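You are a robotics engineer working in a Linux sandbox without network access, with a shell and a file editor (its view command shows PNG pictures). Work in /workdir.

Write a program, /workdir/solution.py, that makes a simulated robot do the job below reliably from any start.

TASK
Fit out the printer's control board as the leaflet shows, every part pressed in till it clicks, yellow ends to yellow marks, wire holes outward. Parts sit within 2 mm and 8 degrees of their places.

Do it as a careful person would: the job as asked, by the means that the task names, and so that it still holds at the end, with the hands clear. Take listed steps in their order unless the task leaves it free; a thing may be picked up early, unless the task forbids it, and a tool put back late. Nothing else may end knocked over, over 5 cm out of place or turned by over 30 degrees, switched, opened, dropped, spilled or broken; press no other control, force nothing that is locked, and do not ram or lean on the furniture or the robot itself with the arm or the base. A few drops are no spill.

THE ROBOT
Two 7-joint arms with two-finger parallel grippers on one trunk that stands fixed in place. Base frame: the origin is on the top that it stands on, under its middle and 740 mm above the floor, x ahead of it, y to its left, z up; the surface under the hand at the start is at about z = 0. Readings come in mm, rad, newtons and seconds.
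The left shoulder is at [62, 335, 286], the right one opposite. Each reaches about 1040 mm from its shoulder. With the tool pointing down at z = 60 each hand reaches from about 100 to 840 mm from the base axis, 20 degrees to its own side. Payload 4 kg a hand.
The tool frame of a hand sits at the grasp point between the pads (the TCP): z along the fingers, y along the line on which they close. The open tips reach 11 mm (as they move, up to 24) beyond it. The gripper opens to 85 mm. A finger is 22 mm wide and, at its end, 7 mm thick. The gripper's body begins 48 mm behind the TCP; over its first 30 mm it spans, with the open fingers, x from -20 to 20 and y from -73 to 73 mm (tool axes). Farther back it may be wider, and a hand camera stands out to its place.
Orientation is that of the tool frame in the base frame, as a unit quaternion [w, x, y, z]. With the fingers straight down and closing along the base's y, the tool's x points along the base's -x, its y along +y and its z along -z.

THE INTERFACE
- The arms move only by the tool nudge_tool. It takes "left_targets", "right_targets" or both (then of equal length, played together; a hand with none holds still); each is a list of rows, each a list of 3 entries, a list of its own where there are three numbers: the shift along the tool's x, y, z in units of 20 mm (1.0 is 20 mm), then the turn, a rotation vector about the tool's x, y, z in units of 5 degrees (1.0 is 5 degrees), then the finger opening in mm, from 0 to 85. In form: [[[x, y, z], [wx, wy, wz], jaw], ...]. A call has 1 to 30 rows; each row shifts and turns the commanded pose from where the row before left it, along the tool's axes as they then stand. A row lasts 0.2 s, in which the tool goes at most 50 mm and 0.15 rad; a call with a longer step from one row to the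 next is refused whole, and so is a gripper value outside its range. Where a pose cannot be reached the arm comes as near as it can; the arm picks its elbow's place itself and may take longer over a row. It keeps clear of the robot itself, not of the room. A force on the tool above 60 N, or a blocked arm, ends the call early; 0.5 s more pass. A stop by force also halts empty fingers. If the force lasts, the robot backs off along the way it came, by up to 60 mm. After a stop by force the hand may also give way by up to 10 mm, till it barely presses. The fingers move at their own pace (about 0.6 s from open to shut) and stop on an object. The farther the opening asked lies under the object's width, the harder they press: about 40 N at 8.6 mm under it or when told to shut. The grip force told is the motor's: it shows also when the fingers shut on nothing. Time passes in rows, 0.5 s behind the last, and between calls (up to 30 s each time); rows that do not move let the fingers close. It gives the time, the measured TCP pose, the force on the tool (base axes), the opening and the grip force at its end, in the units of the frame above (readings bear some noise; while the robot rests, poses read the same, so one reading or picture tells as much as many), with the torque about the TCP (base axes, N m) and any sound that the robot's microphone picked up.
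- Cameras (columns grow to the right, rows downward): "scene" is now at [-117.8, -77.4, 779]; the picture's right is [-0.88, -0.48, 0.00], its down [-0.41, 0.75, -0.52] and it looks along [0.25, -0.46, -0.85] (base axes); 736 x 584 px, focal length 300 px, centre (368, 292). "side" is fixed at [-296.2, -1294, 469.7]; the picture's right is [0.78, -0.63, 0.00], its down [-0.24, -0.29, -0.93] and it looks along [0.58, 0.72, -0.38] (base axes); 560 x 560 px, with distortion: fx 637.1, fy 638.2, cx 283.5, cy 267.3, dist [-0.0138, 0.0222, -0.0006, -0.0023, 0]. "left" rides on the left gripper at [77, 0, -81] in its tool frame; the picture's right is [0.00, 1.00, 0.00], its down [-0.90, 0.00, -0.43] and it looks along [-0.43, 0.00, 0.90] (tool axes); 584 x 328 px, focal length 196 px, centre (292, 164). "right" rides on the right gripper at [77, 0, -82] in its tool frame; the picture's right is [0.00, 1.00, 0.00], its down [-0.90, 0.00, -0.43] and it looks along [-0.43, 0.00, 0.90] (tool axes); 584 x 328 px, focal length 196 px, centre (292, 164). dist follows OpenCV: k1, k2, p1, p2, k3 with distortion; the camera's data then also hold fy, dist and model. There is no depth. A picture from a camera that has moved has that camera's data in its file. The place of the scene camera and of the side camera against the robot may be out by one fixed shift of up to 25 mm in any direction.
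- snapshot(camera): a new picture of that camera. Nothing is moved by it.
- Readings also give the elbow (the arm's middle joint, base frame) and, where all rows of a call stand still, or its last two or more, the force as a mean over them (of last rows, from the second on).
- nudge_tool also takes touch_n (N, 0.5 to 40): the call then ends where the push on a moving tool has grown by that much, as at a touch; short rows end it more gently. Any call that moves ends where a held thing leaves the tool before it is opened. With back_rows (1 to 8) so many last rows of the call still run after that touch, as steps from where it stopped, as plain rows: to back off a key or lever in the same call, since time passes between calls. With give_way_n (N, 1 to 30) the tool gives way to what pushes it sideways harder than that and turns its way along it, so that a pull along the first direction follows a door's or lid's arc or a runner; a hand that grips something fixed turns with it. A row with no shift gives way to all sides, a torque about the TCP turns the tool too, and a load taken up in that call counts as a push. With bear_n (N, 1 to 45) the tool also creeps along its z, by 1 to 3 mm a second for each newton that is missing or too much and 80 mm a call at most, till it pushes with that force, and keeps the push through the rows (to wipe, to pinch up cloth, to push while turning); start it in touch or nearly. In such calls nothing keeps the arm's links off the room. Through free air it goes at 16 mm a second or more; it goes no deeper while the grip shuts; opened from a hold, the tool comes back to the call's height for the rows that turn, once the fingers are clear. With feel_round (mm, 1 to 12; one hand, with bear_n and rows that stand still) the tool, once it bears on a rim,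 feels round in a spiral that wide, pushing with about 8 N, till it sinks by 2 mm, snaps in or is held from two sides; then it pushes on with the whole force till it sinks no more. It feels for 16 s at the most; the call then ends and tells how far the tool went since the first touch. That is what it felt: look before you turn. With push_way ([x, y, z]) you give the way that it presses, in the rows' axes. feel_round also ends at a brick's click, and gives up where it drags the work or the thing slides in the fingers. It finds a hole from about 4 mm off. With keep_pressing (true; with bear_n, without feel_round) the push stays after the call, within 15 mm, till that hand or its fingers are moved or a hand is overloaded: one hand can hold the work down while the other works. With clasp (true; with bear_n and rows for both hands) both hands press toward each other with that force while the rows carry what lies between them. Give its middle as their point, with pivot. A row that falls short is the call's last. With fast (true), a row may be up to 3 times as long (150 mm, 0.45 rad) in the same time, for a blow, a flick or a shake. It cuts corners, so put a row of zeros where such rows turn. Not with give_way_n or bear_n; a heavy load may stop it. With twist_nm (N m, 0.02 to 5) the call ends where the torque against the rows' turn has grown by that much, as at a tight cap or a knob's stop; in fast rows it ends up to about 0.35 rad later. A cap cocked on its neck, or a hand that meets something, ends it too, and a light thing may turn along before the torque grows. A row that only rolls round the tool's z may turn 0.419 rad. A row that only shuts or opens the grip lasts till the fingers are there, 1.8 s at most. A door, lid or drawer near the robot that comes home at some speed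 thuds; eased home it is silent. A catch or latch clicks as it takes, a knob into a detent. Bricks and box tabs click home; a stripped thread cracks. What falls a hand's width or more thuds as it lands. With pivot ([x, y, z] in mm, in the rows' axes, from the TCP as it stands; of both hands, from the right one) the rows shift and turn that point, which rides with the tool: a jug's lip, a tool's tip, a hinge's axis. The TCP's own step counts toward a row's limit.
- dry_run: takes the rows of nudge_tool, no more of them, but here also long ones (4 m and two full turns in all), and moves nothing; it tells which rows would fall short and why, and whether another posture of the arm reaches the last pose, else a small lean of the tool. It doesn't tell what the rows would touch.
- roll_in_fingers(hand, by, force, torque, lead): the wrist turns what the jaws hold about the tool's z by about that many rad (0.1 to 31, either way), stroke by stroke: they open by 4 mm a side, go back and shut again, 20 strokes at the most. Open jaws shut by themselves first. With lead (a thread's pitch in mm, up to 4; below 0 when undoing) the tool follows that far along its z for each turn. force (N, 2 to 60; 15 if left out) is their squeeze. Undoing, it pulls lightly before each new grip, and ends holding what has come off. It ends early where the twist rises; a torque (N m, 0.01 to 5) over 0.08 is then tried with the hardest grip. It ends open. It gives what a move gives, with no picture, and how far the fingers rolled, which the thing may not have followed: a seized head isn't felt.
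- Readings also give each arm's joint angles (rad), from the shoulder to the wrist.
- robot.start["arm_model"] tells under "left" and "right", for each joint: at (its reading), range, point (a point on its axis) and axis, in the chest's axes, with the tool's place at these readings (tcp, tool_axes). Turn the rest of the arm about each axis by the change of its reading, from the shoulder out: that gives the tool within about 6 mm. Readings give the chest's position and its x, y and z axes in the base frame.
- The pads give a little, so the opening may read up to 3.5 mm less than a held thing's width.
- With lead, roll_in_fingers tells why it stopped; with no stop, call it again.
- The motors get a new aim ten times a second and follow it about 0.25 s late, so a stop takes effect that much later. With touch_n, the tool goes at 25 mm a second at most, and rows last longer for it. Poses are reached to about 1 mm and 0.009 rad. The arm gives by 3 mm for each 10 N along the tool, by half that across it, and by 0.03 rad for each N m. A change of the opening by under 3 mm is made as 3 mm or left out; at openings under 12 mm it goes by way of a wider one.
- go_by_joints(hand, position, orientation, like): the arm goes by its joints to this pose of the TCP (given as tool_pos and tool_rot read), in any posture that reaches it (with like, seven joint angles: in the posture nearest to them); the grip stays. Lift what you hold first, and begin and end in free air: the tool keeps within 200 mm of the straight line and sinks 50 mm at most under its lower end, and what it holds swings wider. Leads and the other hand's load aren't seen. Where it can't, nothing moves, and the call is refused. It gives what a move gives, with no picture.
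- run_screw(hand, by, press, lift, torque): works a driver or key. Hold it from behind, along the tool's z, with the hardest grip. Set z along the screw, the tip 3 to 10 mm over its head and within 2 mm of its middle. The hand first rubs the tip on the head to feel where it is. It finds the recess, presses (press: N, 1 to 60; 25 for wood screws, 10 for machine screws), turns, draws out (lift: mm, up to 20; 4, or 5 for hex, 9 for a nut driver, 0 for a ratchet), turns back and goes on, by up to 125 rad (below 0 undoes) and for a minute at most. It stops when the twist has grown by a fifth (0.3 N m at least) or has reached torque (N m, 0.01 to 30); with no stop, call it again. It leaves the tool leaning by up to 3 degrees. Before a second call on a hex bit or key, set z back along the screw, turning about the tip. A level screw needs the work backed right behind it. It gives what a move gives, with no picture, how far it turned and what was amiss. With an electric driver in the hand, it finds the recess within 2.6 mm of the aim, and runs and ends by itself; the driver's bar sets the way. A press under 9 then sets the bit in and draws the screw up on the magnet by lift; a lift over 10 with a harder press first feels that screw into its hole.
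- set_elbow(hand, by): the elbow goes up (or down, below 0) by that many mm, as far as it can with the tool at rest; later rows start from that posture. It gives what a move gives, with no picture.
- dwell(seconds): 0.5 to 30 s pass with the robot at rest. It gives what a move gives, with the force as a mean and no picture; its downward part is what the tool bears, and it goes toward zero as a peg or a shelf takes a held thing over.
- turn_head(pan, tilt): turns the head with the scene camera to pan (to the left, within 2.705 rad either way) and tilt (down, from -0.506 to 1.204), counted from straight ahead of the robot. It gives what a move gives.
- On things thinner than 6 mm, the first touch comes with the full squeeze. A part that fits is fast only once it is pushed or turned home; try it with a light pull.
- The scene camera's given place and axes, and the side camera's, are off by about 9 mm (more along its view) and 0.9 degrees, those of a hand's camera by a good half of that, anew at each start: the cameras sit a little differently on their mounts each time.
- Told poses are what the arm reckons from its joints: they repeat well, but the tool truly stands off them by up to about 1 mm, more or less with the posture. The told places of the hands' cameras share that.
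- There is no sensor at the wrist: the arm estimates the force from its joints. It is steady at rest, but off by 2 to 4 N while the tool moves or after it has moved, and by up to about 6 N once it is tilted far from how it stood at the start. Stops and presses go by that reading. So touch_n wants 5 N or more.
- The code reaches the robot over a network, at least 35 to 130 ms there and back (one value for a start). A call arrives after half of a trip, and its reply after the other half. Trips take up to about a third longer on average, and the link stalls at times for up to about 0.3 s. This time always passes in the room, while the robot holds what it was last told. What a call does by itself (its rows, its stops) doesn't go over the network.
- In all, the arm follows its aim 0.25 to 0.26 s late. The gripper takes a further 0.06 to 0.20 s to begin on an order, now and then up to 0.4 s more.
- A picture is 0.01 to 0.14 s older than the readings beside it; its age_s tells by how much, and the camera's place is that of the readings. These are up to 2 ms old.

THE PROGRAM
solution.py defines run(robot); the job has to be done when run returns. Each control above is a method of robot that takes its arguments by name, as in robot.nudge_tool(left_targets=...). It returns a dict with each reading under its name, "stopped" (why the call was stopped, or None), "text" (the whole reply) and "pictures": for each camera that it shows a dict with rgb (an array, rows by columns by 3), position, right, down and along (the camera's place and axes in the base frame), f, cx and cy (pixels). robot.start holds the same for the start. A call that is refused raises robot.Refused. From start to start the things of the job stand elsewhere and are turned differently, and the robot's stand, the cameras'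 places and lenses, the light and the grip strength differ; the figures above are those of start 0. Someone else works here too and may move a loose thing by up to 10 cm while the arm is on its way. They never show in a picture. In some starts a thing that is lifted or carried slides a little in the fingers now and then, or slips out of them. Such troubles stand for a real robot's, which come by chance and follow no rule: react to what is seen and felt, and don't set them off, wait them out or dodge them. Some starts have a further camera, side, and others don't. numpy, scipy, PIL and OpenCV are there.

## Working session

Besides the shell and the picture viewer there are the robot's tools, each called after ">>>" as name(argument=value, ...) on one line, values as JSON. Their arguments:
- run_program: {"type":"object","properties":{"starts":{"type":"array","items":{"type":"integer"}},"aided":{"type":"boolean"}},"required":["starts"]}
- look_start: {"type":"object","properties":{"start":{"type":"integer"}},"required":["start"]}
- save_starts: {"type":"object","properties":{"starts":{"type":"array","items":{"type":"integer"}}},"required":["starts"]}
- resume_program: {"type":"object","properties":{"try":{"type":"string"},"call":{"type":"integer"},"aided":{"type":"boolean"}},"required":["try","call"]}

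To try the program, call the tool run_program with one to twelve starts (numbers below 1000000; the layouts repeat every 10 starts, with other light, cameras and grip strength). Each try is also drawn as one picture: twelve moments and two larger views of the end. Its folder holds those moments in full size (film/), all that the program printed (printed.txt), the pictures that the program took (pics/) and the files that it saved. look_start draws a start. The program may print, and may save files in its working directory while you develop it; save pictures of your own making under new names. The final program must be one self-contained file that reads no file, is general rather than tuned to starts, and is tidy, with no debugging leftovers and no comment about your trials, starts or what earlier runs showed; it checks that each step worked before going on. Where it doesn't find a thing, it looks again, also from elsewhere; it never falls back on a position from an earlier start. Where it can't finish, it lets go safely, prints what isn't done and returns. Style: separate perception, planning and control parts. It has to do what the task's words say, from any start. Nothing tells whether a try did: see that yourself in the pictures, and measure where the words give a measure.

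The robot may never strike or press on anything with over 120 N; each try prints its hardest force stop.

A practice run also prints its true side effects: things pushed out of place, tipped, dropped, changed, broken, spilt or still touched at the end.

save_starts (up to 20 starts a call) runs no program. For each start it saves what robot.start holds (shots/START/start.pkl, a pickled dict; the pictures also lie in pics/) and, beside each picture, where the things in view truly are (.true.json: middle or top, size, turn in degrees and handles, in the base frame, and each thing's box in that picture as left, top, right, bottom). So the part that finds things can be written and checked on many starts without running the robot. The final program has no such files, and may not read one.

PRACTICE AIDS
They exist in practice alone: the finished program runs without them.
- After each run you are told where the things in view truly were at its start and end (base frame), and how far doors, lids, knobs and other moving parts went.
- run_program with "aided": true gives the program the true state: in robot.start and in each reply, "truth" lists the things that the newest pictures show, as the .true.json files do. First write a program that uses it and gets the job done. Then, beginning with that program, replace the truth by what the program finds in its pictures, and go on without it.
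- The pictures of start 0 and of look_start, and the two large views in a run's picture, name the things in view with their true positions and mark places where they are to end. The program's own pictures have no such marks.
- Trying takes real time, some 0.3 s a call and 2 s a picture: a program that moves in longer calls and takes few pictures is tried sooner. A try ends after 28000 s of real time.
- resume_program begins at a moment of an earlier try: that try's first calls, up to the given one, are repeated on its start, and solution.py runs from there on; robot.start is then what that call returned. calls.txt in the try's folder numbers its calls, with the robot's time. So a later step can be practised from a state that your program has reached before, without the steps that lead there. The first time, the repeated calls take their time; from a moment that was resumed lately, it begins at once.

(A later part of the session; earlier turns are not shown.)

>>> run_program(starts=[111,112,113,114,115,116,117,118,119,120,121,129], aided=true)

```text
start 111: the program ran to its end; ended at 1963 s after 1071 calls; force stops 0; side effects: none; picture: runs/041_start111/film.png
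truly, at the start (base frame, mm): stepper driver middle [218.0, -186.0, 7.0], turned -101.0 degrees; stepper driver middle [55.0, -91.0, 7.0], turned 119.0 degrees; stepper driver middle [431.0, -814.0, 11.0], turned -129.0 degrees; stepper driver middle [19.0, -624.0, 11.0], turned -20.0 degrees; extruder driver middle [345.0, -246.0, 7.0], turned 77.0 degrees; blade fuse middle [342.0, -751.0, 3.0], turned -54.0 degrees; blade fuse middle [256.0, -383.0, 3.0], turned 179.0 degrees; blade fuse middle [261.0, -810.0, 3.0], turned -93.0 degrees; wide terminal block middle [32.0, -414.0, 7.0], turned 93.0 degrees; wide terminal block middle [112.0, -662.0, 7.0], turned -99.0 degrees; narrow terminal block middle [5.0, -539.0, 6.0], turned 94.0 degrees; narrow terminal block middle [366.0, -820.0, 6.0], turned 19.0 degrees; plug-in relay middle [349.0, -496.0, 8.0], turned -48.0 degrees; radio module middle [46.0, -569.0, 8.0], turned 148.0 degrees; fan bridge middle [328.0, -625.0, 16.0], turned -87.0 degrees; thing middle [505.0, -70.0, 83.0], turned 90.0 degrees
truly, at the end (base frame, mm): stepper driver middle [231.0, -500.0, 40.0], turned -90.0 degrees; stepper driver middle [231.0, -530.0, 40.0], turned -90.0 degrees; stepper driver middle [231.0, -560.0, 40.0], turned -90.0 degrees; stepper driver middle [231.0, -470.0, 40.0], turned -91.0 degrees; extruder driver middle [231.0, -590.0, 40.0], turned -90.0 degrees; blade fuse middle [191.0, -452.0, 38.0], turned -90.0 degrees; blade fuse middle [191.0, -476.0, 38.0], turned -90.0 degrees; blade fuse middle [191.0, -500.0, 38.0], turned -90.0 degrees; wide terminal block middle [147.0, -508.0, 39.0], turned -90.0 degrees; wide terminal block middle [147.0, -464.0, 39.0], turned -90.0 degrees; narrow terminal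 block middle [147.0, -592.0, 39.0], turned -90.0 degrees; narrow terminal block middle [147.0, -552.0, 39.0], turned -90.0 degrees; plug-in relay middle [189.0, -560.0, 39.0], turned -90.0 degrees; radio module middle [191.0, -600.0, 36.0], turned -90.0 degrees; fan bridge middle [231.0, -530.0, 46.0], turned 90.0 degrees; parts holder middle [170.0, -770.0, 7.0], turned -90.0 degrees
All parts are fitted.
real 1 troubles 1940s cpu 313s sim 1963s views 209 calls 1071 mem 442

start 112: the program ran to its end; ended at 1743 s after 985 calls; force stops 0; side effects: none; picture: runs/041_start112/film.png
truly, at the start (base frame, mm): stepper driver middle [373.0, -98.0, 7.0], turned 26.0 degrees; stepper driver middle [372.0, -69.0, 7.0], turned -14.0 degrees; stepper driver middle [130.0, -297.0, 11.0], turned -73.0 degrees; stepper driver middle [345.0, -282.0, 11.0], turned -130.0 degrees; extruder driver middle [126.0, 142.0, 7.0], turned 161.0 degrees; blade fuse middle [148.0, -395.0, 3.0], turned 29.0 degrees; blade fuse middle [127.0, -42.0, 3.0], turned -173.0 degrees; blade fuse middle [96.0, -395.0, 3.0], turned 143.0 degrees; wide terminal block middle [98.0, -122.0, 7.0], turned 68.0 degrees; wide terminal block middle [450.0, -563.0, 7.0], turned -34.0 degrees; narrow terminal block middle [389.0, -181.0, 6.0], turned 104.0 degrees; narrow terminal block middle [355.0, -655.0, 6.0], turned 152.0 degrees; plug-in relay middle [133.0, -190.0, 8.0], turned 79.0 degrees; radio module middle [160.0, -656.0, 8.0], turned 46.0 degrees; fan bridge middle [333.0, -499.0, 20.0], turned -90.0 degrees; thing middle [524.0, -720.0, 83.0], turned 90.0 degrees
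truly, at the end (base frame, mm): stepper driver middle [281.0, -220.0, 40.0], turned -90.0 degrees; stepper driver middle [281.0, -250.0, 40.0], turned -90.0 degrees; stepper driver middle [281.0, -280.0, 40.0], turned -90.0 degrees; stepper driver middle [281.0, -310.0, 40.0], turned -90.0 degrees; extruder driver middle [281.0, -340.0, 40.0], turned -90.0 degrees; blade fuse middle [241.0, -202.0, 38.0], turned 90.0 degrees; blade fuse middle [241.0, -226.0, 38.0], turned 90.0 degrees; blade fuse middle [241.0, -250.0, 38.0], turned 90.0 degrees; wide terminal block middle [197.0, -214.0, 39.0], turned -90.0 degrees; wide terminal block middle [197.0, -258.0, 39.0], turned -90.0 degrees; narrow terminal block middle [197.0, -302.0, 39.0], turned -90.0 degrees; narrow terminal block middle [197.0, -342.0, 39.0], turned -90.0 degrees; plug-in relay middle [239.0, -310.0, 39.0], turned -90.0 degrees; radio module middle [241.0, -350.0, 36.0], turned -90.0 degrees; fan bridge middle [281.0, -280.0, 46.0], turned 90.0 degrees; parts holder middle [220.0, -520.0, 7.0], turned -90.0 degrees
All parts are fitted.
real 1 troubles 1725s cpu 271s sim 1743s views 192 calls 985 mem 439

start 113: the program ran to its end; ended at 2292 s after 1232 calls; force stops 0; side effects: none; picture: runs/041_start113/film.png
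truly, at the start (base frame, mm): stepper driver middle [65.0, -97.0, 7.0], turned 60.0 degrees; stepper driver middle [399.0, -196.0, 7.0], turned 65.0 degrees; stepper driver middle [349.0, -131.0, 11.0], turned 84.0 degrees; stepper driver middle [78.0, -144.0, 11.0], turned 159.0 degrees; extruder driver middle [100.0, 106.0, 7.0], turned -18.0 degrees; blade fuse middle [361.0, -349.0, 3.0], turned 127.0 degrees; blade fuse middle [337.0, -35.0, 3.0], turned 133.0 degrees; wide terminal block middle [222.0, -58.0, 10.0], turned 151.0 degrees; wide terminal block middle [299.0, -343.0, 7.0], turned -35.0 degrees; narrow terminal block middle [387.0, 7.0, 6.0], turned -88.0 degrees; narrow terminal block middle [354.0, -287.0, 6.0], turned -6.0 degrees; plug-in relay middle [106.0, -208.0, 8.0], turned 90.0 degrees; radio module middle [62.0, -198.0, 8.0], turned -70.0 degrees; fan bridge middle [319.0, -482.0, 16.0], turned 89.0 degrees; leaflet middle [538.0, -89.0, 133.0], turned -85.0 degrees; thing middle [525.0, -620.0, 83.0], turned 90.0 degrees
truly, at the end (base frame, mm): stepper driver middle [281.0, -210.0, 40.0], turned -90.0 degrees; stepper driver middle [281.0, -150.0, 40.0], turned -90.0 degrees; stepper driver middle [281.0, -120.0, 40.0], turned -90.0 degrees; stepper driver middle [281.0, -180.0, 40.0], turned -89.0 degrees; extruder driver middle [281.0, -240.0, 40.0], turned -89.0 degrees; blade fuse middle [241.0, -102.0, 38.0], turned 90.0 degrees; blade fuse middle [241.0, -126.0, 38.0], turned 90.0 degrees; blade fuse middle [241.0, -150.0, 38.0], turned 90.0 degrees; wide terminal block middle [197.0, -114.0, 39.0], turned -90.0 degrees; wide terminal block middle [197.0, -158.0, 39.0], turned -90.0 degrees; narrow terminal block middle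 [197.0, -202.0, 39.0], turned -90.0 degrees; narrow terminal block middle [197.0, -242.0, 39.0], turned -90.0 degrees; plug-in relay middle [239.0, -210.0, 39.0], turned 90.0 degrees; radio module middle [241.0, -250.0, 37.0], turned -91.0 degrees; fan bridge middle [281.0, -180.0, 46.0], turned -90.0 degrees; new fan middle [205.0, 600.0, 8.0], turned -82.0 degrees
All parts are fitted.
real 7 troubles 2005s cpu 331s sim 2292s views 248 calls 1232 mem 430

start 114: the program ran to its end; ended at 2128 s after 1109 calls; force stops 0; side effects: none; picture: runs/041_start114/film.png
truly, at the start (base frame, mm): stepper driver middle [185.0, -63.0, 13.0], turned 71.0 degrees; stepper driver middle [289.0, 10.0, 7.0], turned 148.0 degrees; stepper driver middle [81.0, -32.0, 11.0], turned 149.0 degrees; stepper driver middle [316.0, -261.0, 15.0], turned 115.0 degrees; extruder driver middle [312.0, 124.0, 7.0], turned -70.0 degrees; blade fuse middle [351.0, -561.0, 3.0], turned -81.0 degrees; blade fuse middle [373.0, 135.0, 3.0], turned -115.0 degrees; blade fuse middle [220.0, -543.0, 3.0], turned -169.0 degrees; wide terminal block middle [360.0, -193.0, 7.0], turned -138.0 degrees; wide terminal block middle [171.0, -570.0, 7.0], turned 66.0 degrees; narrow terminal block middle [321.0, 200.0, 6.0], turned 174.0 degrees; narrow terminal block middle [362.0, -291.0, 6.0], turned 155.0 degrees; plug-in relay middle [103.0, 136.0, 8.0], turned -55.0 degrees; radio module middle [140.0, -112.0, 8.0], turned -90.0 degrees; fan bridge middle [360.0, -428.0, 16.0], turned 75.0 degrees; leaflet middle [498.0, -106.0, 133.0], turned -91.0 degrees
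truly, at the end (base frame, mm): stepper driver middle [281.0, -150.0, 40.0], turned -90.0 degrees; stepper driver middle [281.0, -180.0, 40.0], turned -89.0 degrees; stepper driver middle [281.0, -120.0, 40.0], turned -89.0 degrees; stepper driver middle [281.0, -210.0, 40.0], turned -90.0 degrees; extruder driver middle [281.0, -240.0, 40.0], turned -90.0 degrees; blade fuse middle [241.0, -102.0, 38.0], turned 90.0 degrees; blade fuse middle [241.0, -126.0, 38.0], turned 90.0 degrees; blade fuse middle [241.0, -150.0, 38.0], turned 90.0 degrees; wide terminal block middle [197.0, -158.0, 39.0], turned -89.0 degrees; wide terminal block middle [197.0, -114.0, 39.0], turned -91.0 degrees; narrow terminal block middle [197.0, -202.0, 39.0], turned -90.0 degrees; narrow terminal block middle [197.0, -242.0, 39.0], turned -90.0 degrees; plug-in relay middle [239.0, -210.0, 39.0], turned 91.0 degrees; radio module middle [241.0, -250.0, 36.0], turned -90.0 degrees; fan bridge middle [281.0, -180.0, 46.0], turned -90.0 degrees; broken fan middle [305.0, 600.0, 8.0], turned -102.0 degrees
All parts are fitted.
real 1 troubles 1973s cpu 326s sim 2128s views 226 calls 1109 mem 461

start 115: the program ran to its end; ended at 1821 s after 1021 calls; force stops 0; side effects: none; picture: runs/041_start115/film.png
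truly, at the start (base frame, mm): stepper driver middle [88.0, -97.0, 7.0], turned -170.0 degrees; stepper driver middle [141.0, -421.0, 15.0], turned 41.0 degrees; stepper driver middle [62.0, -581.0, 11.0], turned 127.0 degrees; stepper driver middle [39.0, -777.0, 11.0], turned -99.0 degrees; extruder driver middle [-13.0, -227.0, 7.0], turned 139.0 degrees; blade fuse middle [277.0, -384.0, 3.0], turned 17.0 degrees; blade fuse middle [27.0, -169.0, 3.0], turned 122.0 degrees; blade fuse middle [28.0, -821.0, 3.0], turned 142.0 degrees; wide terminal block middle [306.0, -585.0, 7.0], turned -86.0 degrees; wide terminal block middle [74.0, -702.0, 7.0], turned -127.0 degrees; narrow terminal block middle [-16.0, -365.0, 6.0], turned -20.0 degrees; narrow terminal block middle [269.0, -791.0, 6.0], turned 111.0 degrees; plug-in relay middle [320.0, -398.0, 8.0], turned 175.0 degrees; radio module middle [57.0, -513.0, 8.0], turned -116.0 degrees; fan bridge middle [320.0, -797.0, 16.0], turned 90.0 degrees; thing middle [505.0, -70.0, 83.0], turned 90.0 degrees
truly, at the end (base frame, mm): stepper driver middle [231.0, -500.0, 40.0], turned -90.0 degrees; stepper driver middle [231.0, -470.0, 40.0], turned -91.0 degrees; stepper driver middle [231.0, -560.0, 40.0], turned -91.0 degrees; stepper driver middle [231.0, -530.0, 40.0], turned -91.0 degrees; extruder driver middle [231.0, -590.0, 40.0], turned -90.0 degrees; blade fuse middle [191.0, -452.0, 38.0], turned -90.0 degrees; blade fuse middle [191.0, -476.0, 38.0], turned -90.0 degrees; blade fuse middle [191.0, -500.0, 38.0], turned -90.0 degrees; wide terminal block middle [147.0, -508.0, 39.0], turned -90.0 degrees; wide terminal block middle [147.0, -464.0, 39.0], turned -90.0 degrees; narrow terminal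 block middle [147.0, -592.0, 39.0], turned -90.0 degrees; narrow terminal block middle [147.0, -552.0, 39.0], turned -91.0 degrees; plug-in relay middle [189.0, -560.0, 39.0], turned -90.0 degrees; radio module middle [191.0, -600.0, 36.0], turned -90.0 degrees; fan bridge middle [231.0, -530.0, 46.0], turned 90.0 degrees; parts holder middle [170.0, -770.0, 7.0], turned -90.0 degrees
All parts are fitted.
real 0 troubles 1780s cpu 270s sim 1821s views 204 calls 1021 mem 432

start 116: the program ran to its end; ended at 1814 s after 1033 calls; force stops 0; side effects: none; picture: runs/041_start116/film.png
truly, at the start (base frame, mm): stepper driver middle [239.0, -309.0, 7.0], turned 153.0 degrees; stepper driver middle [53.0, -410.0, 7.0], turned 51.0 degrees; stepper driver middle [52.0, -470.0, 11.0], turned 41.0 degrees; stepper driver middle [346.0, -506.0, 11.0], turned -74.0 degrees; extruder driver middle [272.0, -255.0, 7.0], turned -98.0 degrees; blade fuse middle [63.0, -521.0, 3.0], turned 17.0 degrees; blade fuse middle [306.0, -630.0, 3.0], turned 50.0 degrees; blade fuse middle [203.0, -652.0, 6.0], turned -70.0 degrees; wide terminal block middle [299.0, -418.0, 7.0], turned 137.0 degrees; wide terminal block middle [40.0, -746.0, 7.0], turned -100.0 degrees; narrow terminal block middle [4.0, -570.0, 6.0], turned -2.0 degrees; narrow terminal block middle [19.0, -667.0, 6.0], turned -91.0 degrees; plug-in relay middle [279.0, -490.0, 8.0], turned -84.0 degrees; radio module middle [270.0, -584.0, 12.0], turned 165.0 degrees; fan bridge middle [320.0, -752.0, 16.0], turned -85.0 degrees; thing middle [505.0, -70.0, 83.0], turned 90.0 degrees
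truly, at the end (base frame, mm): stepper driver middle [231.0, -530.0, 40.0], turned -90.0 degrees; stepper driver middle [231.0, -470.0, 40.0], turned -90.0 degrees; stepper driver middle [231.0, -560.0, 40.0], turned -90.0 degrees; stepper driver middle [231.0, -500.0, 40.0], turned -90.0 degrees; extruder driver middle [231.0, -590.0, 40.0], turned -90.0 degrees; blade fuse middle [191.0, -452.0, 38.0], turned -90.0 degrees; blade fuse middle [191.0, -476.0, 38.0], turned -90.0 degrees; blade fuse middle [191.0, -500.0, 38.0], turned -90.0 degrees; wide terminal block middle [147.0, -464.0, 39.0], turned -90.0 degrees; wide terminal block middle [147.0, -508.0, 39.0], turned -90.0 degrees; narrow terminal block middle [147.0, -592.0, 39.0], turned -89.0 degrees; narrow terminal block middle [147.0, -552.0, 39.0], turned -90.0 degrees; plug-in relay middle [189.0, -560.0, 39.0], turned -90.0 degrees; radio module middle [191.0, -600.0, 37.0], turned -90.0 degrees; fan bridge middle [231.0, -530.0, 46.0], turned 90.0 degrees; parts holder middle [170.0, -770.0, 7.0], turned -90.0 degrees
All parts are fitted.
real 2 troubles 1822s cpu 292s sim 1814s views 220 calls 1033 mem 435

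start 117: the program ran to its end; ended at 1882 s after 1032 calls; force stops 0; side effects: none; picture: runs/041_start117/film.png
truly, at the start (base frame, mm): stepper driver middle [106.0, 161.0, 7.0], turned -85.0 degrees; stepper driver middle [398.0, 40.0, 7.0], turned 85.0 degrees; stepper driver middle [326.0, -113.0, 11.0], turned 131.0 degrees; stepper driver middle [439.0, -415.0, 11.0], turned -122.0 degrees; extruder driver middle [109.0, 2.0, 7.0], turned 119.0 degrees; blade fuse middle [298.0, -466.0, 3.0], turned 92.0 degrees; blade fuse middle [147.0, -167.0, 3.0], turned -135.0 degrees; blade fuse middle [375.0, -451.0, 3.0], turned 93.0 degrees; wide terminal block middle [394.0, -123.0, 7.0], turned -136.0 degrees; wide terminal block middle [105.0, -210.0, 7.0], turned 154.0 degrees; narrow terminal block middle [329.0, 102.0, 6.0], turned -55.0 degrees; narrow terminal block middle [355.0, -174.0, 6.0], turned -107.0 degrees; plug-in relay middle [93.0, 45.0, 8.0], turned -19.0 degrees; radio module middle [389.0, -334.0, 8.0], turned -31.0 degrees; fan bridge middle [43.0, -482.0, 16.0], turned -93.0 degrees; leaflet middle [549.0, -145.0, 133.0], turned -96.0 degrees
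truly, at the end (base frame, mm): stepper driver middle [281.0, -150.0, 40.0], turned -90.0 degrees; stepper driver middle [281.0, -210.0, 40.0], turned -90.0 degrees; stepper driver middle [281.0, -180.0, 40.0], turned -89.0 degrees; stepper driver middle [281.0, -120.0, 40.0], turned -90.0 degrees; extruder driver middle [281.0, -240.0, 40.0], turned -90.0 degrees; blade fuse middle [241.0, -102.0, 38.0], turned 90.0 degrees; blade fuse middle [241.0, -126.0, 38.0], turned 90.0 degrees; blade fuse middle [241.0, -150.0, 38.0], turned 90.0 degrees; wide terminal block middle [197.0, -114.0, 39.0], turned -90.0 degrees; wide terminal block middle [197.0, -158.0, 39.0], turned -90.0 degrees; narrow terminal block middle [197.0, -202.0, 39.0], turned -90.0 degrees; narrow terminal block middle [197.0, -242.0, 39.0], turned -89.0 degrees; plug-in relay middle [239.0, -210.0, 39.0], turned 90.0 degrees; radio module middle [241.0, -250.0, 36.0], turned -90.0 degrees; fan bridge middle [281.0, -180.0, 46.0], turned 90.0 degrees; broken fan middle [305.0, 600.0, 8.0], turned -102.0 degrees
All parts are fitted.
real 1 troubles 1742s cpu 248s sim 1882s views 186 calls 1032 mem 373

start 118: the program ran to its end; ended at 2168 s after 1122 calls; force stops 0; side effects: none; picture: runs/041_start118/film.png
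truly, at the start (base frame, mm): stepper driver middle [355.0, -41.0, 7.0], turned 164.0 degrees; stepper driver middle [134.0, -71.0, 7.0], turned 16.0 degrees; stepper driver middle [206.0, -311.0, 11.0], turned -170.0 degrees; stepper driver middle [117.0, -147.0, 11.0], turned -22.0 degrees; extruder driver middle [112.0, -222.0, 7.0], turned -85.0 degrees; blade fuse middle [380.0, -485.0, 3.0], turned 90.0 degrees; blade fuse middle [303.0, -70.0, 11.0], turned 176.0 degrees; blade fuse middle [350.0, -167.0, 3.0], turned 79.0 degrees; wide terminal block middle [405.0, -190.0, 7.0], turned -110.0 degrees; wide terminal block middle [395.0, -340.0, 7.0], turned -104.0 degrees; narrow terminal block middle [129.0, -265.0, 6.0], turned -10.0 degrees; narrow terminal block middle [141.0, -385.0, 6.0], turned -74.0 degrees; plug-in relay middle [131.0, 171.0, 8.0], turned 29.0 degrees; radio module middle [336.0, -287.0, 8.0], turned 90.0 degrees; fan bridge middle [307.0, -430.0, 20.0], turned -85.0 degrees; parts holder middle [220.0, 60.0, 7.0], turned -90.0 degrees
truly, at the end (base frame, mm): stepper driver middle [281.0, -150.0, 40.0], turned -90.0 degrees; stepper driver middle [281.0, -180.0, 40.0], turned -91.0 degrees; stepper driver middle [281.0, -120.0, 40.0], turned -91.0 degrees; stepper driver middle [281.0, -210.0, 40.0], turned -91.0 degrees; extruder driver middle [281.0, -240.0, 40.0], turned -89.0 degrees; blade fuse middle [241.0, -102.0, 38.0], turned 90.0 degrees; blade fuse middle [241.0, -126.0, 38.0], turned 90.0 degrees; blade fuse middle [241.0, -150.0, 38.0], turned 90.0 degrees; wide terminal block middle [197.0, -114.0, 39.0], turned -90.0 degrees; wide terminal block middle [197.0, -158.0, 39.0], turned -90.0 degrees; narrow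 terminal block middle [197.0, -242.0, 39.0], turned -90.0 degrees; narrow terminal block middle [197.0, -202.0, 39.0], turned -90.0 degrees; plug-in relay middle [239.0, -210.0, 39.0], turned -90.0 degrees; radio module middle [241.0, -250.0, 36.0], turned -90.0 degrees; fan bridge middle [281.0, -180.0, 46.0], turned 90.0 degrees; new fan middle [205.0, 600.0, 8.0], turned -82.0 degrees
All parts are fitted.
real 2 troubles 1909s cpu 306s sim 2168s views 213 calls 1122 mem 339

start 119: the program ran to its end; ended at 2121 s after 1127 calls; force stops 0; side effects: none; picture: runs/041_start119/film.png
truly, at the start (base frame, mm): stepper driver middle [336.0, -83.0, 7.0], turned -161.0 degrees; stepper driver middle [62.0, -26.0, 7.0], turned -135.0 degrees; stepper driver middle [395.0, -118.0, 11.0], turned 44.0 degrees; stepper driver middle [329.0, -255.0, 11.0], turned -117.0 degrees; extruder driver middle [151.0, -114.0, 7.0], turned 76.0 degrees; blade fuse middle [251.0, -604.0, 3.0], turned -84.0 degrees; blade fuse middle [347.0, 13.0, 3.0], turned 165.0 degrees; blade fuse middle [44.0, -252.0, 3.0], turned -162.0 degrees; wide terminal block middle [334.0, 141.0, 7.0], turned -4.0 degrees; wide terminal block middle [385.0, -252.0, 7.0], turned 122.0 degrees; narrow terminal block middle [306.0, 75.0, 6.0], turned 87.0 degrees; narrow terminal block middle [358.0, -185.0, 6.0], turned 154.0 degrees; plug-in relay middle [141.0, 207.0, 8.0], turned 74.0 degrees; radio module middle [243.0, -350.0, 16.0], turned 89.0 degrees; fan bridge middle [371.0, -547.0, 16.0], turned -72.0 degrees; leaflet middle [541.0, -163.0, 133.0], turned -94.0 degrees
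truly, at the end (base frame, mm): stepper driver middle [281.0, -210.0, 40.0], turned -90.0 degrees; stepper driver middle [281.0, -120.0, 40.0], turned -90.0 degrees; stepper driver middle [281.0, -150.0, 40.0], turned -91.0 degrees; stepper driver middle [281.0, -180.0, 40.0], turned -89.0 degrees; extruder driver middle [281.0, -240.0, 40.0], turned -91.0 degrees; blade fuse middle [241.0, -102.0, 38.0], turned 90.0 degrees; blade fuse middle [241.0, -126.0, 38.0], turned 90.0 degrees; blade fuse middle [241.0, -150.0, 38.0], turned 90.0 degrees; wide terminal block middle [197.0, -114.0, 39.0], turned -90.0 degrees; wide terminal block middle [197.0, -158.0, 39.0], turned -90.0 degrees; narrow terminal block middle [197.0, -242.0, 39.0], turned -89.0 degrees; narrow terminal block middle [197.0, -202.0, 39.0], turned -90.0 degrees; plug-in relay middle [239.0, -210.0, 39.0], turned 90.0 degrees; radio module middle [241.0, -250.0, 36.0], turned -90.0 degrees; fan bridge middle [281.0, -180.0, 46.0], turned 90.0 degrees; fan duct middle [305.0, 871.0, 7.0], turned -90.0 degrees
All parts are fitted.
real 0 troubles 2036s cpu 350s sim 2121s views 211 calls 1127 mem 402

start 120: the program ran to its end; ended at 1820 s after 993 calls; force stops 0; side effects: none; picture: runs/041_start120/film.png
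truly, at the start (base frame, mm): stepper driver middle [417.0, -192.0, 7.0], turned 49.0 degrees; stepper driver middle [424.0, -365.0, 7.0], turned 24.0 degrees; stepper driver middle [408.0, -408.0, 11.0], turned 83.0 degrees; stepper driver middle [322.0, -328.0, 11.0], turned 50.0 degrees; extruder driver middle [333.0, -113.0, 7.0], turned -85.0 degrees; blade fuse middle [375.0, -690.0, 3.0], turned 108.0 degrees; blade fuse middle [358.0, -499.0, 3.0], turned -17.0 degrees; blade fuse middle [181.0, -902.0, 3.0], turned -89.0 degrees; wide terminal block middle [367.0, -305.0, 7.0], turned -101.0 degrees; wide terminal block middle [89.0, -889.0, 7.0], turned 110.0 degrees; narrow terminal block middle [114.0, -608.0, 6.0], turned 147.0 degrees; narrow terminal block middle [346.0, -608.0, 6.0], turned 30.0 degrees; plug-in relay middle [92.0, -133.0, 8.0], turned -164.0 degrees; radio module middle [45.0, -510.0, 8.0], turned 140.0 degrees; fan bridge middle [383.0, -822.0, 16.0], turned -95.0 degrees; thing middle [555.0, -20.0, 83.0], turned 90.0 degrees
truly, at the end (base frame, mm): stepper driver middle [281.0, -420.0, 40.0], turned -90.0 degrees; stepper driver middle [281.0, -450.0, 40.0], turned -90.0 degrees; stepper driver middle [281.0, -480.0, 40.0], turned -89.0 degrees; stepper driver middle [281.0, -510.0, 40.0], turned -90.0 degrees; extruder driver middle [281.0, -540.0, 40.0], turned -90.0 degrees; blade fuse middle [241.0, -402.0, 38.0], turned -90.0 degrees; blade fuse middle [241.0, -426.0, 38.0], turned -90.0 degrees; blade fuse middle [241.0, -450.0, 38.0], turned -90.0 degrees; wide terminal block middle [197.0, -414.0, 39.0], turned -90.0 degrees; wide terminal block middle [197.0, -458.0, 39.0], turned -90.0 degrees; narrow terminal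 block middle [197.0, -542.0, 39.0], turned -91.0 degrees; narrow terminal block middle [197.0, -502.0, 39.0], turned -90.0 degrees; plug-in relay middle [239.0, -510.0, 39.0], turned -90.0 degrees; radio module middle [241.0, -550.0, 36.0], turned -90.0 degrees; fan bridge middle [281.0, -480.0, 46.0], turned 90.0 degrees; parts holder middle [220.0, -720.0, 7.0], turned -90.0 degrees
All parts are fitted.
real 0 troubles 1788s cpu 272s sim 1820s views 200 calls 993 mem 405

start 121: the program ran to its end; ended at 1831 s after 1025 calls; force stops 0; side effects: none; picture: runs/041_start121/film.png
truly, at the start (base frame, mm): stepper driver middle [218.0, -186.0, 7.0], turned -101.0 degrees; stepper driver middle [55.0, -91.0, 7.0], turned 119.0 degrees; stepper driver middle [431.0, -814.0, 11.0], turned -129.0 degrees; stepper driver middle [19.0, -624.0, 11.0], turned -20.0 degrees; extruder driver middle [345.0, -246.0, 7.0], turned 77.0 degrees; blade fuse middle [342.0, -751.0, 3.0], turned -54.0 degrees; blade fuse middle [256.0, -383.0, 3.0], turned 179.0 degrees; blade fuse middle [261.0, -810.0, 3.0], turned -93.0 degrees; wide terminal block middle [32.0, -414.0, 7.0], turned 93.0 degrees; wide terminal block middle [112.0, -662.0, 7.0], turned -99.0 degrees; narrow terminal block middle [5.0, -539.0, 6.0], turned 94.0 degrees; narrow terminal block middle [366.0, -820.0, 6.0], turned 19.0 degrees; plug-in relay middle [349.0, -496.0, 8.0], turned -48.0 degrees; radio module middle [46.0, -569.0, 8.0], turned 148.0 degrees; fan bridge middle [328.0, -625.0, 16.0], turned -87.0 degrees; thing middle [505.0, -70.0, 83.0], turned 90.0 degrees
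truly, at the end (base frame, mm): stepper driver middle [231.0, -560.0, 40.0], turned -90.0 degrees; stepper driver middle [231.0, -470.0, 40.0], turned -90.0 degrees; stepper driver middle [231.0, -530.0, 40.0], turned -91.0 degrees; extruder driver middle [231.0, -590.0, 40.0], turned -90.0 degrees; blade fuse middle [191.0, -452.0, 38.0], turned -90.0 degrees; blade fuse middle [191.0, -476.0, 38.0], turned -90.0 degrees; blade fuse middle [191.0, -500.0, 38.0], turned -90.0 degrees; wide terminal block middle [147.0, -508.0, 39.0], turned -90.0 degrees; wide terminal block middle [147.0, -464.0, 39.0], turned -90.0 degrees; narrow terminal block middle [147.0, -592.0, 39.0], turned -90.0 degrees; narrow terminal block middle [147.0, -552.0, 39.0], turned -90.0 degrees; plug-in relay middle [189.0, -560.0, 39.0], turned -89.0 degrees; radio module middle [191.0, -600.0, 36.0], turned -91.0 degrees; fan bridge middle [231.0, -530.0, 46.0], turned 90.0 degrees; parts holder middle [170.0, -770.0, 7.0], turned -90.0 degrees
All parts are fitted.
real 2 troubles 1764s cpu 270s sim 1831s views 198 calls 1025 mem 429

start 129: the program ran to its end; ended at 2085 s after 1112 calls; force stops 0; side effects: none; picture: runs/041_start129/film.png
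truly, at the start (base frame, mm): stepper driver middle [336.0, -83.0, 7.0], turned -161.0 degrees; stepper driver middle [62.0, -26.0, 7.0], turned -135.0 degrees; stepper driver middle [395.0, -118.0, 11.0], turned 44.0 degrees; stepper driver middle [329.0, -255.0, 11.0], turned -117.0 degrees; extruder driver middle [151.0, -114.0, 7.0], turned 76.0 degrees; blade fuse middle [347.0, 13.0, 3.0], turned 165.0 degrees; blade fuse middle [44.0, -252.0, 3.0], turned -162.0 degrees; wide terminal block middle [334.0, 141.0, 7.0], turned -4.0 degrees; wide terminal block middle [385.0, -252.0, 7.0], turned 122.0 degrees; narrow terminal block middle [306.0, 75.0, 6.0], turned 87.0 degrees; narrow terminal block middle [358.0, -185.0, 6.0], turned 154.0 degrees; plug-in relay middle [141.0, 207.0, 8.0], turned 74.0 degrees; radio module middle [243.0, -350.0, 16.0], turned 89.0 degrees; fan bridge middle [371.0, -547.0, 16.0], turned -72.0 degrees; thing middle [525.0, -620.0, 83.0], turned 90.0 degrees; thing middle [554.0, 280.0, 83.0], turned 90.0 degrees
truly, at the end (base frame, mm): stepper driver middle [281.0, -180.0, 40.0], turned -90.0 degrees; stepper driver middle [281.0, -210.0, 40.0], turned -90.0 degrees; stepper driver middle [281.0, -150.0, 40.0], turned -90.0 degrees; stepper driver middle [281.0, -120.0, 40.0], turned -91.0 degrees; extruder driver middle [281.0, -240.0, 40.0], turned -90.0 degrees; blade fuse middle [241.0, -126.0, 38.0], turned 90.0 degrees; blade fuse middle [241.0, -150.0, 38.0], turned 90.0 degrees; wide terminal block middle [197.0, -114.0, 39.0], turned -90.0 degrees; wide terminal block middle [197.0, -158.0, 39.0], turned -91.0 degrees; narrow terminal block middle [197.0, -202.0, 39.0], turned -90.0 degrees; narrow terminal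 block middle [197.0, -242.0, 39.0], turned -91.0 degrees; plug-in relay middle [239.0, -210.0, 39.0], turned 89.0 degrees; radio module middle [241.0, -250.0, 36.0], turned -90.0 degrees; fan bridge middle [281.0, -180.0, 46.0], turned 90.0 degrees; new fan middle [205.0, 600.0, 8.0], turned -82.0 degrees; fan duct middle [305.0, 871.0, 7.0], turned -90.0 degrees
All parts are fitted.
real 2 troubles 1922s cpu 310s sim 2085s views 211 calls 1112 mem 415
```

```bash
cd /workdir; grep -H "!!!" runs/041_*/log.txt | grep -v "All parts\|real " | cut -c1-200; grep -l "hardest press of base" runs/041*/log.txt; grep -H "SEAT.*stepper" runs/041_start121/log.txt | cut -c1-260;  grep -H "SEAT d.* A f" runs/041_start129/log.txt | cut -c1-260
```

```text
runs/041_start111/log.txt:!!! Z2: the fingers did not get round the stepper driver
runs/041_start112/log.txt:!!! E: the extruder driver did not click in
runs/041_start113/log.txt:!!! E: the right hand lost its part
runs/041_start113/log.txt:!!! FAN: the right hand lost its part
runs/041_start113/log.txt:!!! FAN: the right hand lost its part
runs/041_start113/log.txt:!!! FAN: the right hand lost its part
runs/041_start113/log.txt:!!! FAN: the right hand lost its part
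runs/041_start113/log.txt:!!! HOT END: the fingers did not close rightly on the narrow terminal block
runs/041_start113/log.txt:!!! FANS: the right hand lost its part
runs/041_start114/log.txt:!!! E: the extruder driver did not click in
runs/041_start116/log.txt:!!! Y: the stepper driver no longer lies as it was seen
runs/041_start116/log.txt:!!! FAN: the right hand lost its part
runs/041_start117/log.txt:!!! Z2: the stepper driver no longer lies as it was seen
runs/041_start118/log.txt:!!! E: the extruder driver no longer lies as it was seen
runs/041_start118/log.txt:!!! Z1: the left hand found no way to [ 257. -180.   82.]
runs/041_start121/log.txt:!!! Y: the right hand lost its part
runs/041_start121/log.txt:!!! Y: the right hand lost its part
runs/041_start129/log.txt:!!! 20A: the 20 A fuse no longer lies as it was seen
runs/041_start129/log.txt:!!! 15A: the 15 A fuse did not click in
runs/041_start121/log.txt:  SEAT d078_seat stepper  [104, 105] expl 0.65 [(0.5, 4.3, 1.0), (1.3, 4.6, 1.04), (0.2, 178.9, 1.85)] 0.4s TRUE stepper driver d[-0.5  0.1  1. ] yaw-90.0 tilt0
runs/041_start121/log.txt:  SEAT d079_seat stepper  [104, 105] expl 0.57 [(0.4, 5.4, 1.01), (1.4, 4.1, 1.05), (0.1, 179.3, 1.78)] 0.4s TRUE stepper driver d[-0.4  0.1  1. ] yaw-90.0 tilt0
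runs/041_start121/log.txt:  SEAT d080_seat stepper  [104, 105] expl 0.55 [(1.0, 6.7, 0.97), (0.8, 4.8, 1.0), (0.2, 179.8, 1.56)] 0.3s TRUE stepper driver d[-0.3  0.1  1. ] yaw-91.0 tilt0
runs/041_start121/log.txt:  SEAT d081_seat stepper  [104, 105] expl 0.58 [(0.3, 3.7, 0.99), (1.0, 2.6, 1.02), (0.4, 179.6, 1.59)] 0.4s TRUE stepper driver d[-0.2  0.1  1. ] yaw-90.0 tilt0
runs/041_start129/log.txt:  SEAT d098_seat 20 A fus [130, 131] expl 0.82 [(0.5, 1.1, 0.99), (0.8, 2.6, 1.03)] 0.4s TRUE blade fuse d[-0.   0.   0.2] yaw90.0 tilt1
runs/041_start129/log.txt:  SEAT d099_seat 15 A fus [130, 131] expl 0.85 [(0.7, 0.7, 0.99), (1.0, 1.5, 1.0)] 0.3s TRUE blade fuse d[-0.   0.   0.2] yaw90.0 tilt1
runs/041_start129/log.txt:  SEAT d100_seat 10 A fus [130, 131] expl 0.86 [(0.3, 0.7, 0.99), (0.6, 1.0, 1.0)] 0.3s TRUE blade fuse d[-0.1  0.   0.2] yaw90.0 tilt0
```

```bash
cd /workdir && n=$(grep -n 'MOVE d.*FAN narrow' runs/041_start113/log.txt | head -1| cut -d: -f1); W=200 dev/lg 41.113 $n $((n+300)) | grep -v "ELBOW\|BOARD\|view \|HOLES" | head -130
```

```text
 MOVE d111_plan FAN narrow terminal block [353.7 -287.2 6.1] right h0 tilt 2>2 cost 7.8 [3.8 3.8] [379.2 -185.1] 1.4s pad [0.2 0. 21.7]
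 #738 1462 nu2 r [280.6 -336.2 116.6] F [-4.7 -3. -1.1] g 25.3 _reach
 #739 1467 go r [410. -327.8 164.2] F [-2.3 -1.1 -0.6] g 25.3 _g<swing
 #740 1472 go r [351.3 -287.5 113.5] F [-1. -1.1 0.3] g 25.3 _g<swing
 #741 1473 nu2 r [351.9 -286. 63.9] F [-1.3 -0.2 -0.5] g 25.3 _reach
 CONF d112_conf 147 [-0.2 0.3 0.] 0.3deg expl 0.78 TRUE narrow terminal block d[0.4 -0.1 -0.1] yaw-6.0 tilt90
 #743 1476 nu7 r [351. -286.2 28.8] F [-2.1 -0.2 -2.1] g 25.3 t11 feel_along<_get_round
 CONF d113_conf 148 [-0. -0. -0.] 0.0deg expl 0.71 TRUE narrow terminal block d[0.5 -0.1 -0.1] yaw-6.0 tilt90
 #745 1477 nu2 r [351. -286.3 27.7] F [-2.1 -0.1 -3.1] g 25.3 t10 _take
 #746 1479 nu3 r [350.9 -286.2 27.7] F [-1.9 0. -3.1] g 14.1 grip<_take
 #747 1480 nu5 r [351.1 -286.8 73.7] F [-2.3 -1. -4.1] g 14.1 _lift<_take
 #749 1485 nu16 r [319.6 -270. 128.3] F [-1.9 -2.5 -1.4] g 14.1 _carry<_c
 #750 1489 nu11 r [329.8 -224.3 83.4] F [-1.3 1.6 -1.2] g 14.1 _carry<_c
 #751 1492 nu15 r [380.3 -191.2 51.8] F [-1.7 -1.3 -1.1] g 2.9 STOP: the held thing left the tool; the commanded pose is now the measured one {'stopped in row 15 (right hand)': 'the held thing left th
 #752 1494 nu3 r [380.6 -191. 52.2] F [-1.7 -1.7 -1.] g 0.0 grip<_carry
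!!! FAN: the right hand lost its part
 REC d114_rec [150, 151, 152] [386.5 6.5 6.] up [0. -1. -0.] [('narrow t', 0.78, 4581), ('narrow t', 0.77, 4609), ('narrow t', 0.71, 4924)] 1.9s TRUE narrow terminal block d[0.5 0.5 -0.] yaw-88.0 tilt
 MOVE d115_plan FAN narrow terminal block [386.5 6.5 6.] right h0 tilt 22>68 cost 4.0 [2.2 4.] SEAT 0.3s pad [1.8 0. 22.9]
 #764 1509 nu2 r [342. 84.6 115.6] F [-2.4 -1.4 -2.2] g 25.6 _reach
 #765 1516 go r [425.2 96.1 207.] F [-0.9 -1. -2.1] g 25.6 _g<swing
 #766 1517 go r [385.5 28.8 121.4] F [-1.8 1.9 -1.9] g 25.6 _g<swing
 #767 1518 nu2 r [385.1 30.4 62.] F [-1. -1.4 -2.2] g 25.6 _reach
 CONF d116_conf 153 [0.2 -0. -0.] 0.3deg expl 0.87 TRUE narrow terminal block d[0.2 0.5 -0.] yaw-88.0 tilt90
 #769 1521 nu7 r [385.7 17.2 27.8] F [-1.5 0.9 -0.7] g 25.6 t11 feel_along<_get_round
 CONF d117_conf 154 [0.1 0.3 0.] 0.1deg expl 0.80 TRUE narrow terminal block d[0.2 0.1 -0.] yaw-88.0 tilt90
 #771 1522 nu1 r [385.9 18.4 28.4] F [-1.3 0.2 -1.1] g 25.6 t10 _take
 #772 1523 nu3 r [387. 18. 28.1] F [-1.4 0. -0.9] g 14.1 grip<_take
 #773 1525 nu5 r [386.8 19.1 73.8] F [-2.3 -1.2 -2.7] g 14.1 _lift<_take
 #775 1528 nu6 r [343.4 -168.8 70.3] F [1.2 -1.6 -2.1] g 14.1 _carry<_c
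 #776 1530 nu6 r [295.7 -341.5 70.8] F [0.3 -0.7 -0.6] g 14.1 _carry<_c
 #777 1533 nu8 r [207.7 -446.9 67.7] F [-1.8 -3.1 -1.2] g 3.2 STOP: the held thing left the tool; the commanded pose is now the measured one {'stopped in row 8 (right hand)': 'the held thing left the 
 #778 1534 nu3 r [207.8 -446.9 67.6] F [-1.7 -3.2 -1.1] g 0.0 grip<_carry
!!! FAN: the right hand lost its part
 #784 1543 go r [368.9 -743. 288.7] F [-2.2 0.3 -0.2] g 84.8 _g<swing
 #785 1546 go r [596.5 -518.3 432.6] F [-1.8 0.2 -1.3] g 84.8 _g<swing
 #786 1550 go r [535.4 -342.8 288.1] F [-1. -0.5 -0.9] g 84.8 _g<swing
 #787 1551 go r [373.5 -246.8 107.7] F [0.5 -0.9 -0.8] g 84.8 _g<swing
 #793 1562 go r [407.5 -288.4 104.7] F [-1.3 -2. -1.2] g 84.8 _g<swing
 REC d118_rec [156, 157, 158] [410.2 -185. 6.] up [0. 1. 0.] [('narrow t', 0.82, 5345), ('narrow t', 0.81, 5404), ('narrow t', 0.72, 5893)] 1.9s TRUE narrow terminal block d[0.8 0. 0.] yaw-54.0 tilt90
 MOVE d119_plan FAN narrow terminal block [410.2 -185. 6.] right h0 tilt 6>6 cost 5.9 [3.8 4.] [380.8 -190.9] 0.7s pad [0.6 0. 22.5]
 #797 1570 nu5 r [410. -183.8 64.6] F [-2.5 -1.2 -0.9] g 25.3 _reach
 CONF d120_conf 159 [-0. 0.5 0.] 0.2deg expl 0.79 TRUE narrow terminal block d[0.8 -0.5 0.] yaw-54.0 tilt90
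 #799 1572 nu7 r [410.5 -186.4 28.6] F [-2.2 -1.8 -0.6] g 25.3 t11 feel_along<_get_round
 CONF d121_conf 160 [-0.1 0.2 0.] 0.1deg expl 0.61 TRUE narrow terminal block d[1. -0.7 0.] yaw-54.0 tilt90
 #801 1574 nu3 r [410.6 -186.3 28.7] F [-2.2 -1.9 -0.7] g 14.1 grip<_take
 #802 1575 nu5 r [411. -186.1 74.5] F [-1.8 -0.4 -2.7] g 14.1 _lift<_take
 #804 1580 nu15 r [347.2 -189.3 64.3] F [-1.9 -1.3 -1.4] g 14.1 _carry<_c
 #805 1583 nu15 r [377. -186.7 54.8] F [-3.4 -0.9 -1.8] g 4.5 STOP: the held thing left the tool; the commanded pose is now the measured one {'stopped in row 15 (right hand)': 'the held thing left the
 #806 1585 nu3 r [376.7 -186.6 54.6] F [-2.7 -0.7 -1.7] g 0.0 grip<_carry
!!! FAN: the right hand lost its part
 #811 1595 go r [263.6 -360.3 107.1] F [-2.8 0.4 -1.2] g 84.8 _g<swing
 #817 1601 go r [213.1 -441.4 127.8] F [-3.4 -2. -1.8] g 84.8 _g<swing
 #818 1608 go r [286.3 -352.1 116.6] F [-2.6 -3.2 -1.2] g 84.8 _g<swing
 #819 1615 go r [315.1 -202.1 129.3] F [-2. -2.6 -2.4] g 84.8 _g<swing
 #820 1616 go r [213.9 -219.7 101.7] F [-3. -1.3 -1.2] g 85.1 _g<swing
 REC d122_rec [162, 163, 164] [130.9 -362.2 6.1] up [-0. -1. -0.] [('narrow t', 0.8, 459), ('narrow t', 0.8, 471), ('narrow t', 0.74, 573)] 1.2s TRUE narrow terminal block d[0.1 0.2 -0.1] yaw-114.0 ti
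 #822 1622 go r [254.9 -474.3 119.9] F [-1.3 -2.9 0.2] g 84.8 _g<swing
 #823 1625 go r [4.7 -456.3 107.4] F [-2.9 -4.7 -0.3] g 84.8 _g<swing
 REC d123_rec [162, 163, 164] [130.9 -362.2 6.1] up [-0. -1. -0.] [('narrow t', 0.8, 459), ('narrow t', 0.8, 471), ('narrow t', 0.74, 573)] 1.2s TRUE narrow terminal block d[0.1 0.2 -0.1] yaw-114.0 ti
 #829 1633 go r [309.5 -534.4 123.5] F [-1.4 -2.3 -0.5] g 84.8 _g<swing
 #830 1636 go r [295.8 -379.7 107.4] F [-3.2 -6.1 -1.4] g 84.8 _g<swing
 #834 1640 go r [415.1 -300.7 133.7] F [-1.9 -2.2 -1.9] g 85.1 _g<swing
 #835 1642 go r [324.7 -278.4 102.2] F [-1.6 -3.7 -0.8] g 84.8 _g<swing
 REC d124_rec [162, 163, 164] [130.9 -362.2 6.1] up [-0. -1. -0.] [('narrow t', 0.8, 459), ('narrow t', 0.8, 471), ('narrow t', 0.74, 573)] 1.2s TRUE narrow terminal block d[0.1 0.2 -0.1] yaw-114.0 ti
 MOVE d125_plan FAN narrow terminal block [130.9 -362.2 6.1] right h0 tilt 58>58 cost 10.9 [3.1 3.1] [379.2 -113.1] 0.5s pad [-8.2 0. 20.9]
 #839 1648 nu1 r [326.8 -279.4 111.9] F [-2.7 -3.2 -2.1] g 25.9 _reach
 #840 1650 go r [181.5 -345.9 216.] F [-2. -3.6 -0.3] g 25.9 _g<swing
 #841 1653 go r [126.7 -437.3 114.6] F [-3.4 -3.9 0.1] g 25.9 _g<swing
 #842 1654 nu2 r [129.1 -398.7 45.2] F [-3. -4.7 2.4] g 25.9 _reach
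 CONF d126_conf 169 [0.1 0.6 -0.] 0.2deg expl 0.77 TRUE narrow terminal block d[0. -0.4 -0.1] yaw-114.0 tilt90
 #844 1657 nu7 r [130.9 -372.7 24.9] F [-3.5 -5.1 1.2] g 25.9 t11 feel_along<_get_round
 CONF d127_conf 170 [0.2 0.8 0.] 1.3deg expl 0.67 TRUE narrow terminal block d[-0.2 -1.3 -0.1] yaw-114.0 tilt90
 #846 1658 nu4 r [131.2 -371.7 24.7] F [-3.6 -5. 1.2] g 25.9 t10 _take
 #847 1660 nu3 r [130.7 -371.6 24.6] F [-3.4 -4.7 1.6] g 14.1 grip<_take
 #848 1660 nu5 r [130.5 -371.6 30.8] F [-4.2 -3.4 1.4] g 14.1 _lift<_take
 #850 1664 nu9 r [234. -379.5 68.3] F [-2.5 -3.8 0.3] g 14.1 _carry<_c
 #851 1668 nu12 r [304.7 -321.6 67.5] F [-2.8 -2.6 -0.9] g 14.1 _carry<_c
 #852 1670 nu12 r [344.6 -231.4 68.2] F [0.1 0.9 -1.7] g 14.1 _carry<_c
 #853 1673 nu12 r [377.2 -104.7 49.9] F [-2.6 1.4 -2.7] g 14.1 _carry<_c
 CARRY True 363mm 162deg 1.6s [1.5, 1.2, 0.7, 1.5, 0.1, 1.3, -2.3]
 HAND d128_hand 171 [-0.6 0.3 -0.4 0.1 -0.3 0.1] expl 0.86 0.1s TRUE narrow terminal block d[-0.6 1.6 -0.1] yaw21.0 tilt90
 #855 1676 nu9 r [377. -105.7 25.4] F [-1.9 0.2 -0.6] g 14.1 t10 feel_along<_lower
 #857 1679 nu5 r [369.9 -79.4 46.7] F [-1.4 0.1 -2.2] g 25.9 draw_back<_release
 #860 1683 go r [396.3 -5. 137.7] F [-1. 1.2 -3.3] g 85.1 _g<swing
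 #861 1687 go r [410.7 -4.1 177.] F [-2.9 -1.6 -1.6] g 85.1 _g<swing
 #862 1689 go r [344.5 -53.5 108.1] F [-1.8 -2.5 -0.6] g 85.1 _g<swing
 #866 1693 go r [340.9 -35. 105.9] F [-1.1 -2.3 -1.1] g 85.1 _g<swing
 REC d129_rec [172, 173, 174] [379.2 -114.7 6.] up [-0. -1. 0.] [('narrow t', 0.8, 1804), ('narrow t', 0.78, 1872), ('narrow t', 0.72, 2287)] 2.2s TRUE narrow terminal block d[0.8 -0.3 0.] yaw106.0 ti
 MOVE d130_plan FAN narrow terminal block [379.2 -114.7 6.] right h0 tilt 22>68 cost 3.8 [2.2 4.] SEAT 0.1s pad [1.8 0. 22.9]
 #872 1701 nu2 r [339.9 -194.9 117.8] F [-1.1 -2.6 -3.3] g 25.6 _reach
 #873 1703 go r [437.7 -130.7 181.6] F [-2.4 -2.8 -2.6] g 25.6 _g<swing
 #874 1705 go r [385.9 -137.2 121.5] F [-1.2 -2.4 -0.7] g 25.6 _g<swing
 #875 1706 nu2 r [384.8 -137.1 60.9] F [-3.1 -2.7 -1.2] g 25.6 _reach
 CONF d131_conf 175 [-0.2 -0.3 0.] 0.3deg expl 0.74 TRUE narrow terminal block d[1. 0. 0.] yaw106.0 tilt90
 #877 1708 nu7 r [381.4 -124.7 27.6] F [-4.2 -3.1 0.2] g 25.6 t11 feel_along<_get_round
 CONF d132_conf 176 [0.8 1.5 -0.] 1.3deg expl 0.43 TRUE narrow terminal block d[0.2 -1.5 0.] yaw106.0 tilt90
 #879 1710 nu4 r [382.8 -123.7 27.9] F [-4.6 -3.2 -0.2] g 25.6 t10 _take
 #880 1712 nu3 r [382.8 -123.7 27.8] F [-4.7 -3.2 -0.3] g 14.1 grip<_take
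 #881 1713 nu5 r [381.8 -124. 72.3] F [-2.6 -1.8 -2.4] g 14.1 _lift<_take
 #883 1716 nu12 r [359.4 -113.2 74.] F [-1.6 -4.3 0.1] g 3.5 STOP: the held thing left the tool; the commanded pose is now the measured one {'stopped in row 6 (right hand)': 'the held thing left the t
 #884 1717 nu3 r [359.3 -113.3 73.8] F [-1.7 -4. 0.2] g 0.0 grip<_carry
!!! FAN: the right hand lost its part
 #892 1726 go r [211. 147.3 177.3] F [-1.9 -5.9 -1.] g 85.1 _g<swing
 #893 1730 go r [399. -107.3 106.6] F [-1.4 -1.6 -1.8] g 85.1 _g<swing
 #897 1734 go r [539.4 6.1 322.1] F [-4.2 -1.7 0.1] g 85.1 _g<swing
 #898 1737 go r [593.9 71.1 508.] F [-2.1 -4.1 0.] g 85.1 _g<swing
 #899 1740 go r [343.7 -153.2 116.9] F [-2.5 -0.8 -1.5] g 85.1 _g<swing
 #900 1742 go r [365.8 -273.9 106.4] F [-1.3 0.5 -1.8] g 85.1 _g<swing
 REC d133_rec [178, 179, 180] [359.5 -186.5 6.] up [0. 1. -0.] [('narrow t', 0.75, 2289), ('narrow t', 0.74, 2337), ('narrow t', 0.68, 2698)] 2.1s TRUE narrow terminal block d[-0.5 0.5 -0.] yaw121.0 t
 REC d134_rec [178, 179, 180] [359.5 -186.5 6.] up [0. 1. -0.] [('narrow t', 0.75, 2289), ('narrow t', 0.74, 2337), ('narrow t', 0.68, 2698)] 1.9s TRUE narrow terminal block d[-0.5 0.5 -0.] yaw121.0 t
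 REC d135_rec [178, 179, 180] [359.5 -186.5 6.] up [0. 1. -0.] [('narrow t', 0.75, 2289), ('narrow t', 0.74, 2337), ('narrow t', 0.68, 2698)] 2.0s TRUE narrow terminal block d[-0.5 0.5 -0.] yaw121.0 t
 MOVE d136_plan FAN narrow terminal block [359.5 -186.5 6.] right h0 tilt 30>60 cost 2.4 [2.2 4.] SEAT 0.1s pad [3. 0. 23.3]
 #912 1762 nu2 r [362.7 -81.5 115.7] F [-3.5 -4.2 -1.6] g 25.6 _reach
 #913 1765 go r [390. -67.2 172.5] F [-1.5 -0.8 -3.9] g 25.6 _g<swing
 #914 1768 go r [341.9 -163.3 119.2] F [-2. 1.6 -1.7] g 25.6 _g<swing
 #915 1769 nu2 r [341.3 -163. 59.2] F [-1.6 0.7 -1.8] g 25.6 _reach
 CONF d137_conf 185 [-0.2 0.4 -0.] 0.2deg expl 0.78 TRUE narrow terminal block d[-0.3 0. -0.] yaw121.0 tilt90
 #917 1772 nu7 r [351.4 -174.9 27.6] F [-3.2 1.5 -0.3] g 25.6 t11 feel_along<_get_round
 CONF d138_conf 186 [-0. 0.3 0.] 0.2deg expl 0.78 TRUE narrow terminal block d[-0.3 -0.2 -0.] yaw121.0 tilt90
 #919 1774 nu3 r [351.4 -175. 27.8] F [-3.2 0.9 -0.4] g 14.1 grip<_take
 #920 1775 nu5 r [351.4 -174.6 72.8] F [-0.7 2.1 -0.6] g 14.1 _lift<_take
 #922 1780 nu18 r [237.1 -163.3 91.7] F [1. 0.5 -1.2] g 14.1 _carry<_c
 #923 1785 nu18 r [120.4 -170.3 82.7] F [-0.9 0.3 -3.4] g 14.1 _carry<_c
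 CARRY True 231mm 131deg 1.0s [1.6, 1.1, 0.9, 1.9, -0.5, 1.6, -2.5]
 HAND d139_hand 187 [-0.4 0.1 -0.1 0. -0.9 -0.1] expl 0.83 0.1s TRUE narrow terminal block d[-0.2 0.1 -2.1] yaw-125.0 tilt0
 #926 1787 nu6 r [197.8 -220.8 83.4] F [-1.1 2.7 -3.6] g 14.1 _carry<_c
 #927 1789 se r [197.8 -221.1 83.4] F [0.3 2.1 -3.] g 14.1 hold_elbow_up<_h
 CARRY True 92mm 35deg 0.4s [1.5, 1.0, 0.4, 2.0, 0.1, 1.2, -2.7]
 #929 1791 nu4 r [196.1 -221.2 67.] F [0.2 2.4 -2.3] g 14.1 t11 feel_along<_aim
 #931 1792 nu1 r [196.5 -220.5 64.8] F [-0.1 2.6 -2.5] g 14.1 t11 feel_along<_aim
```

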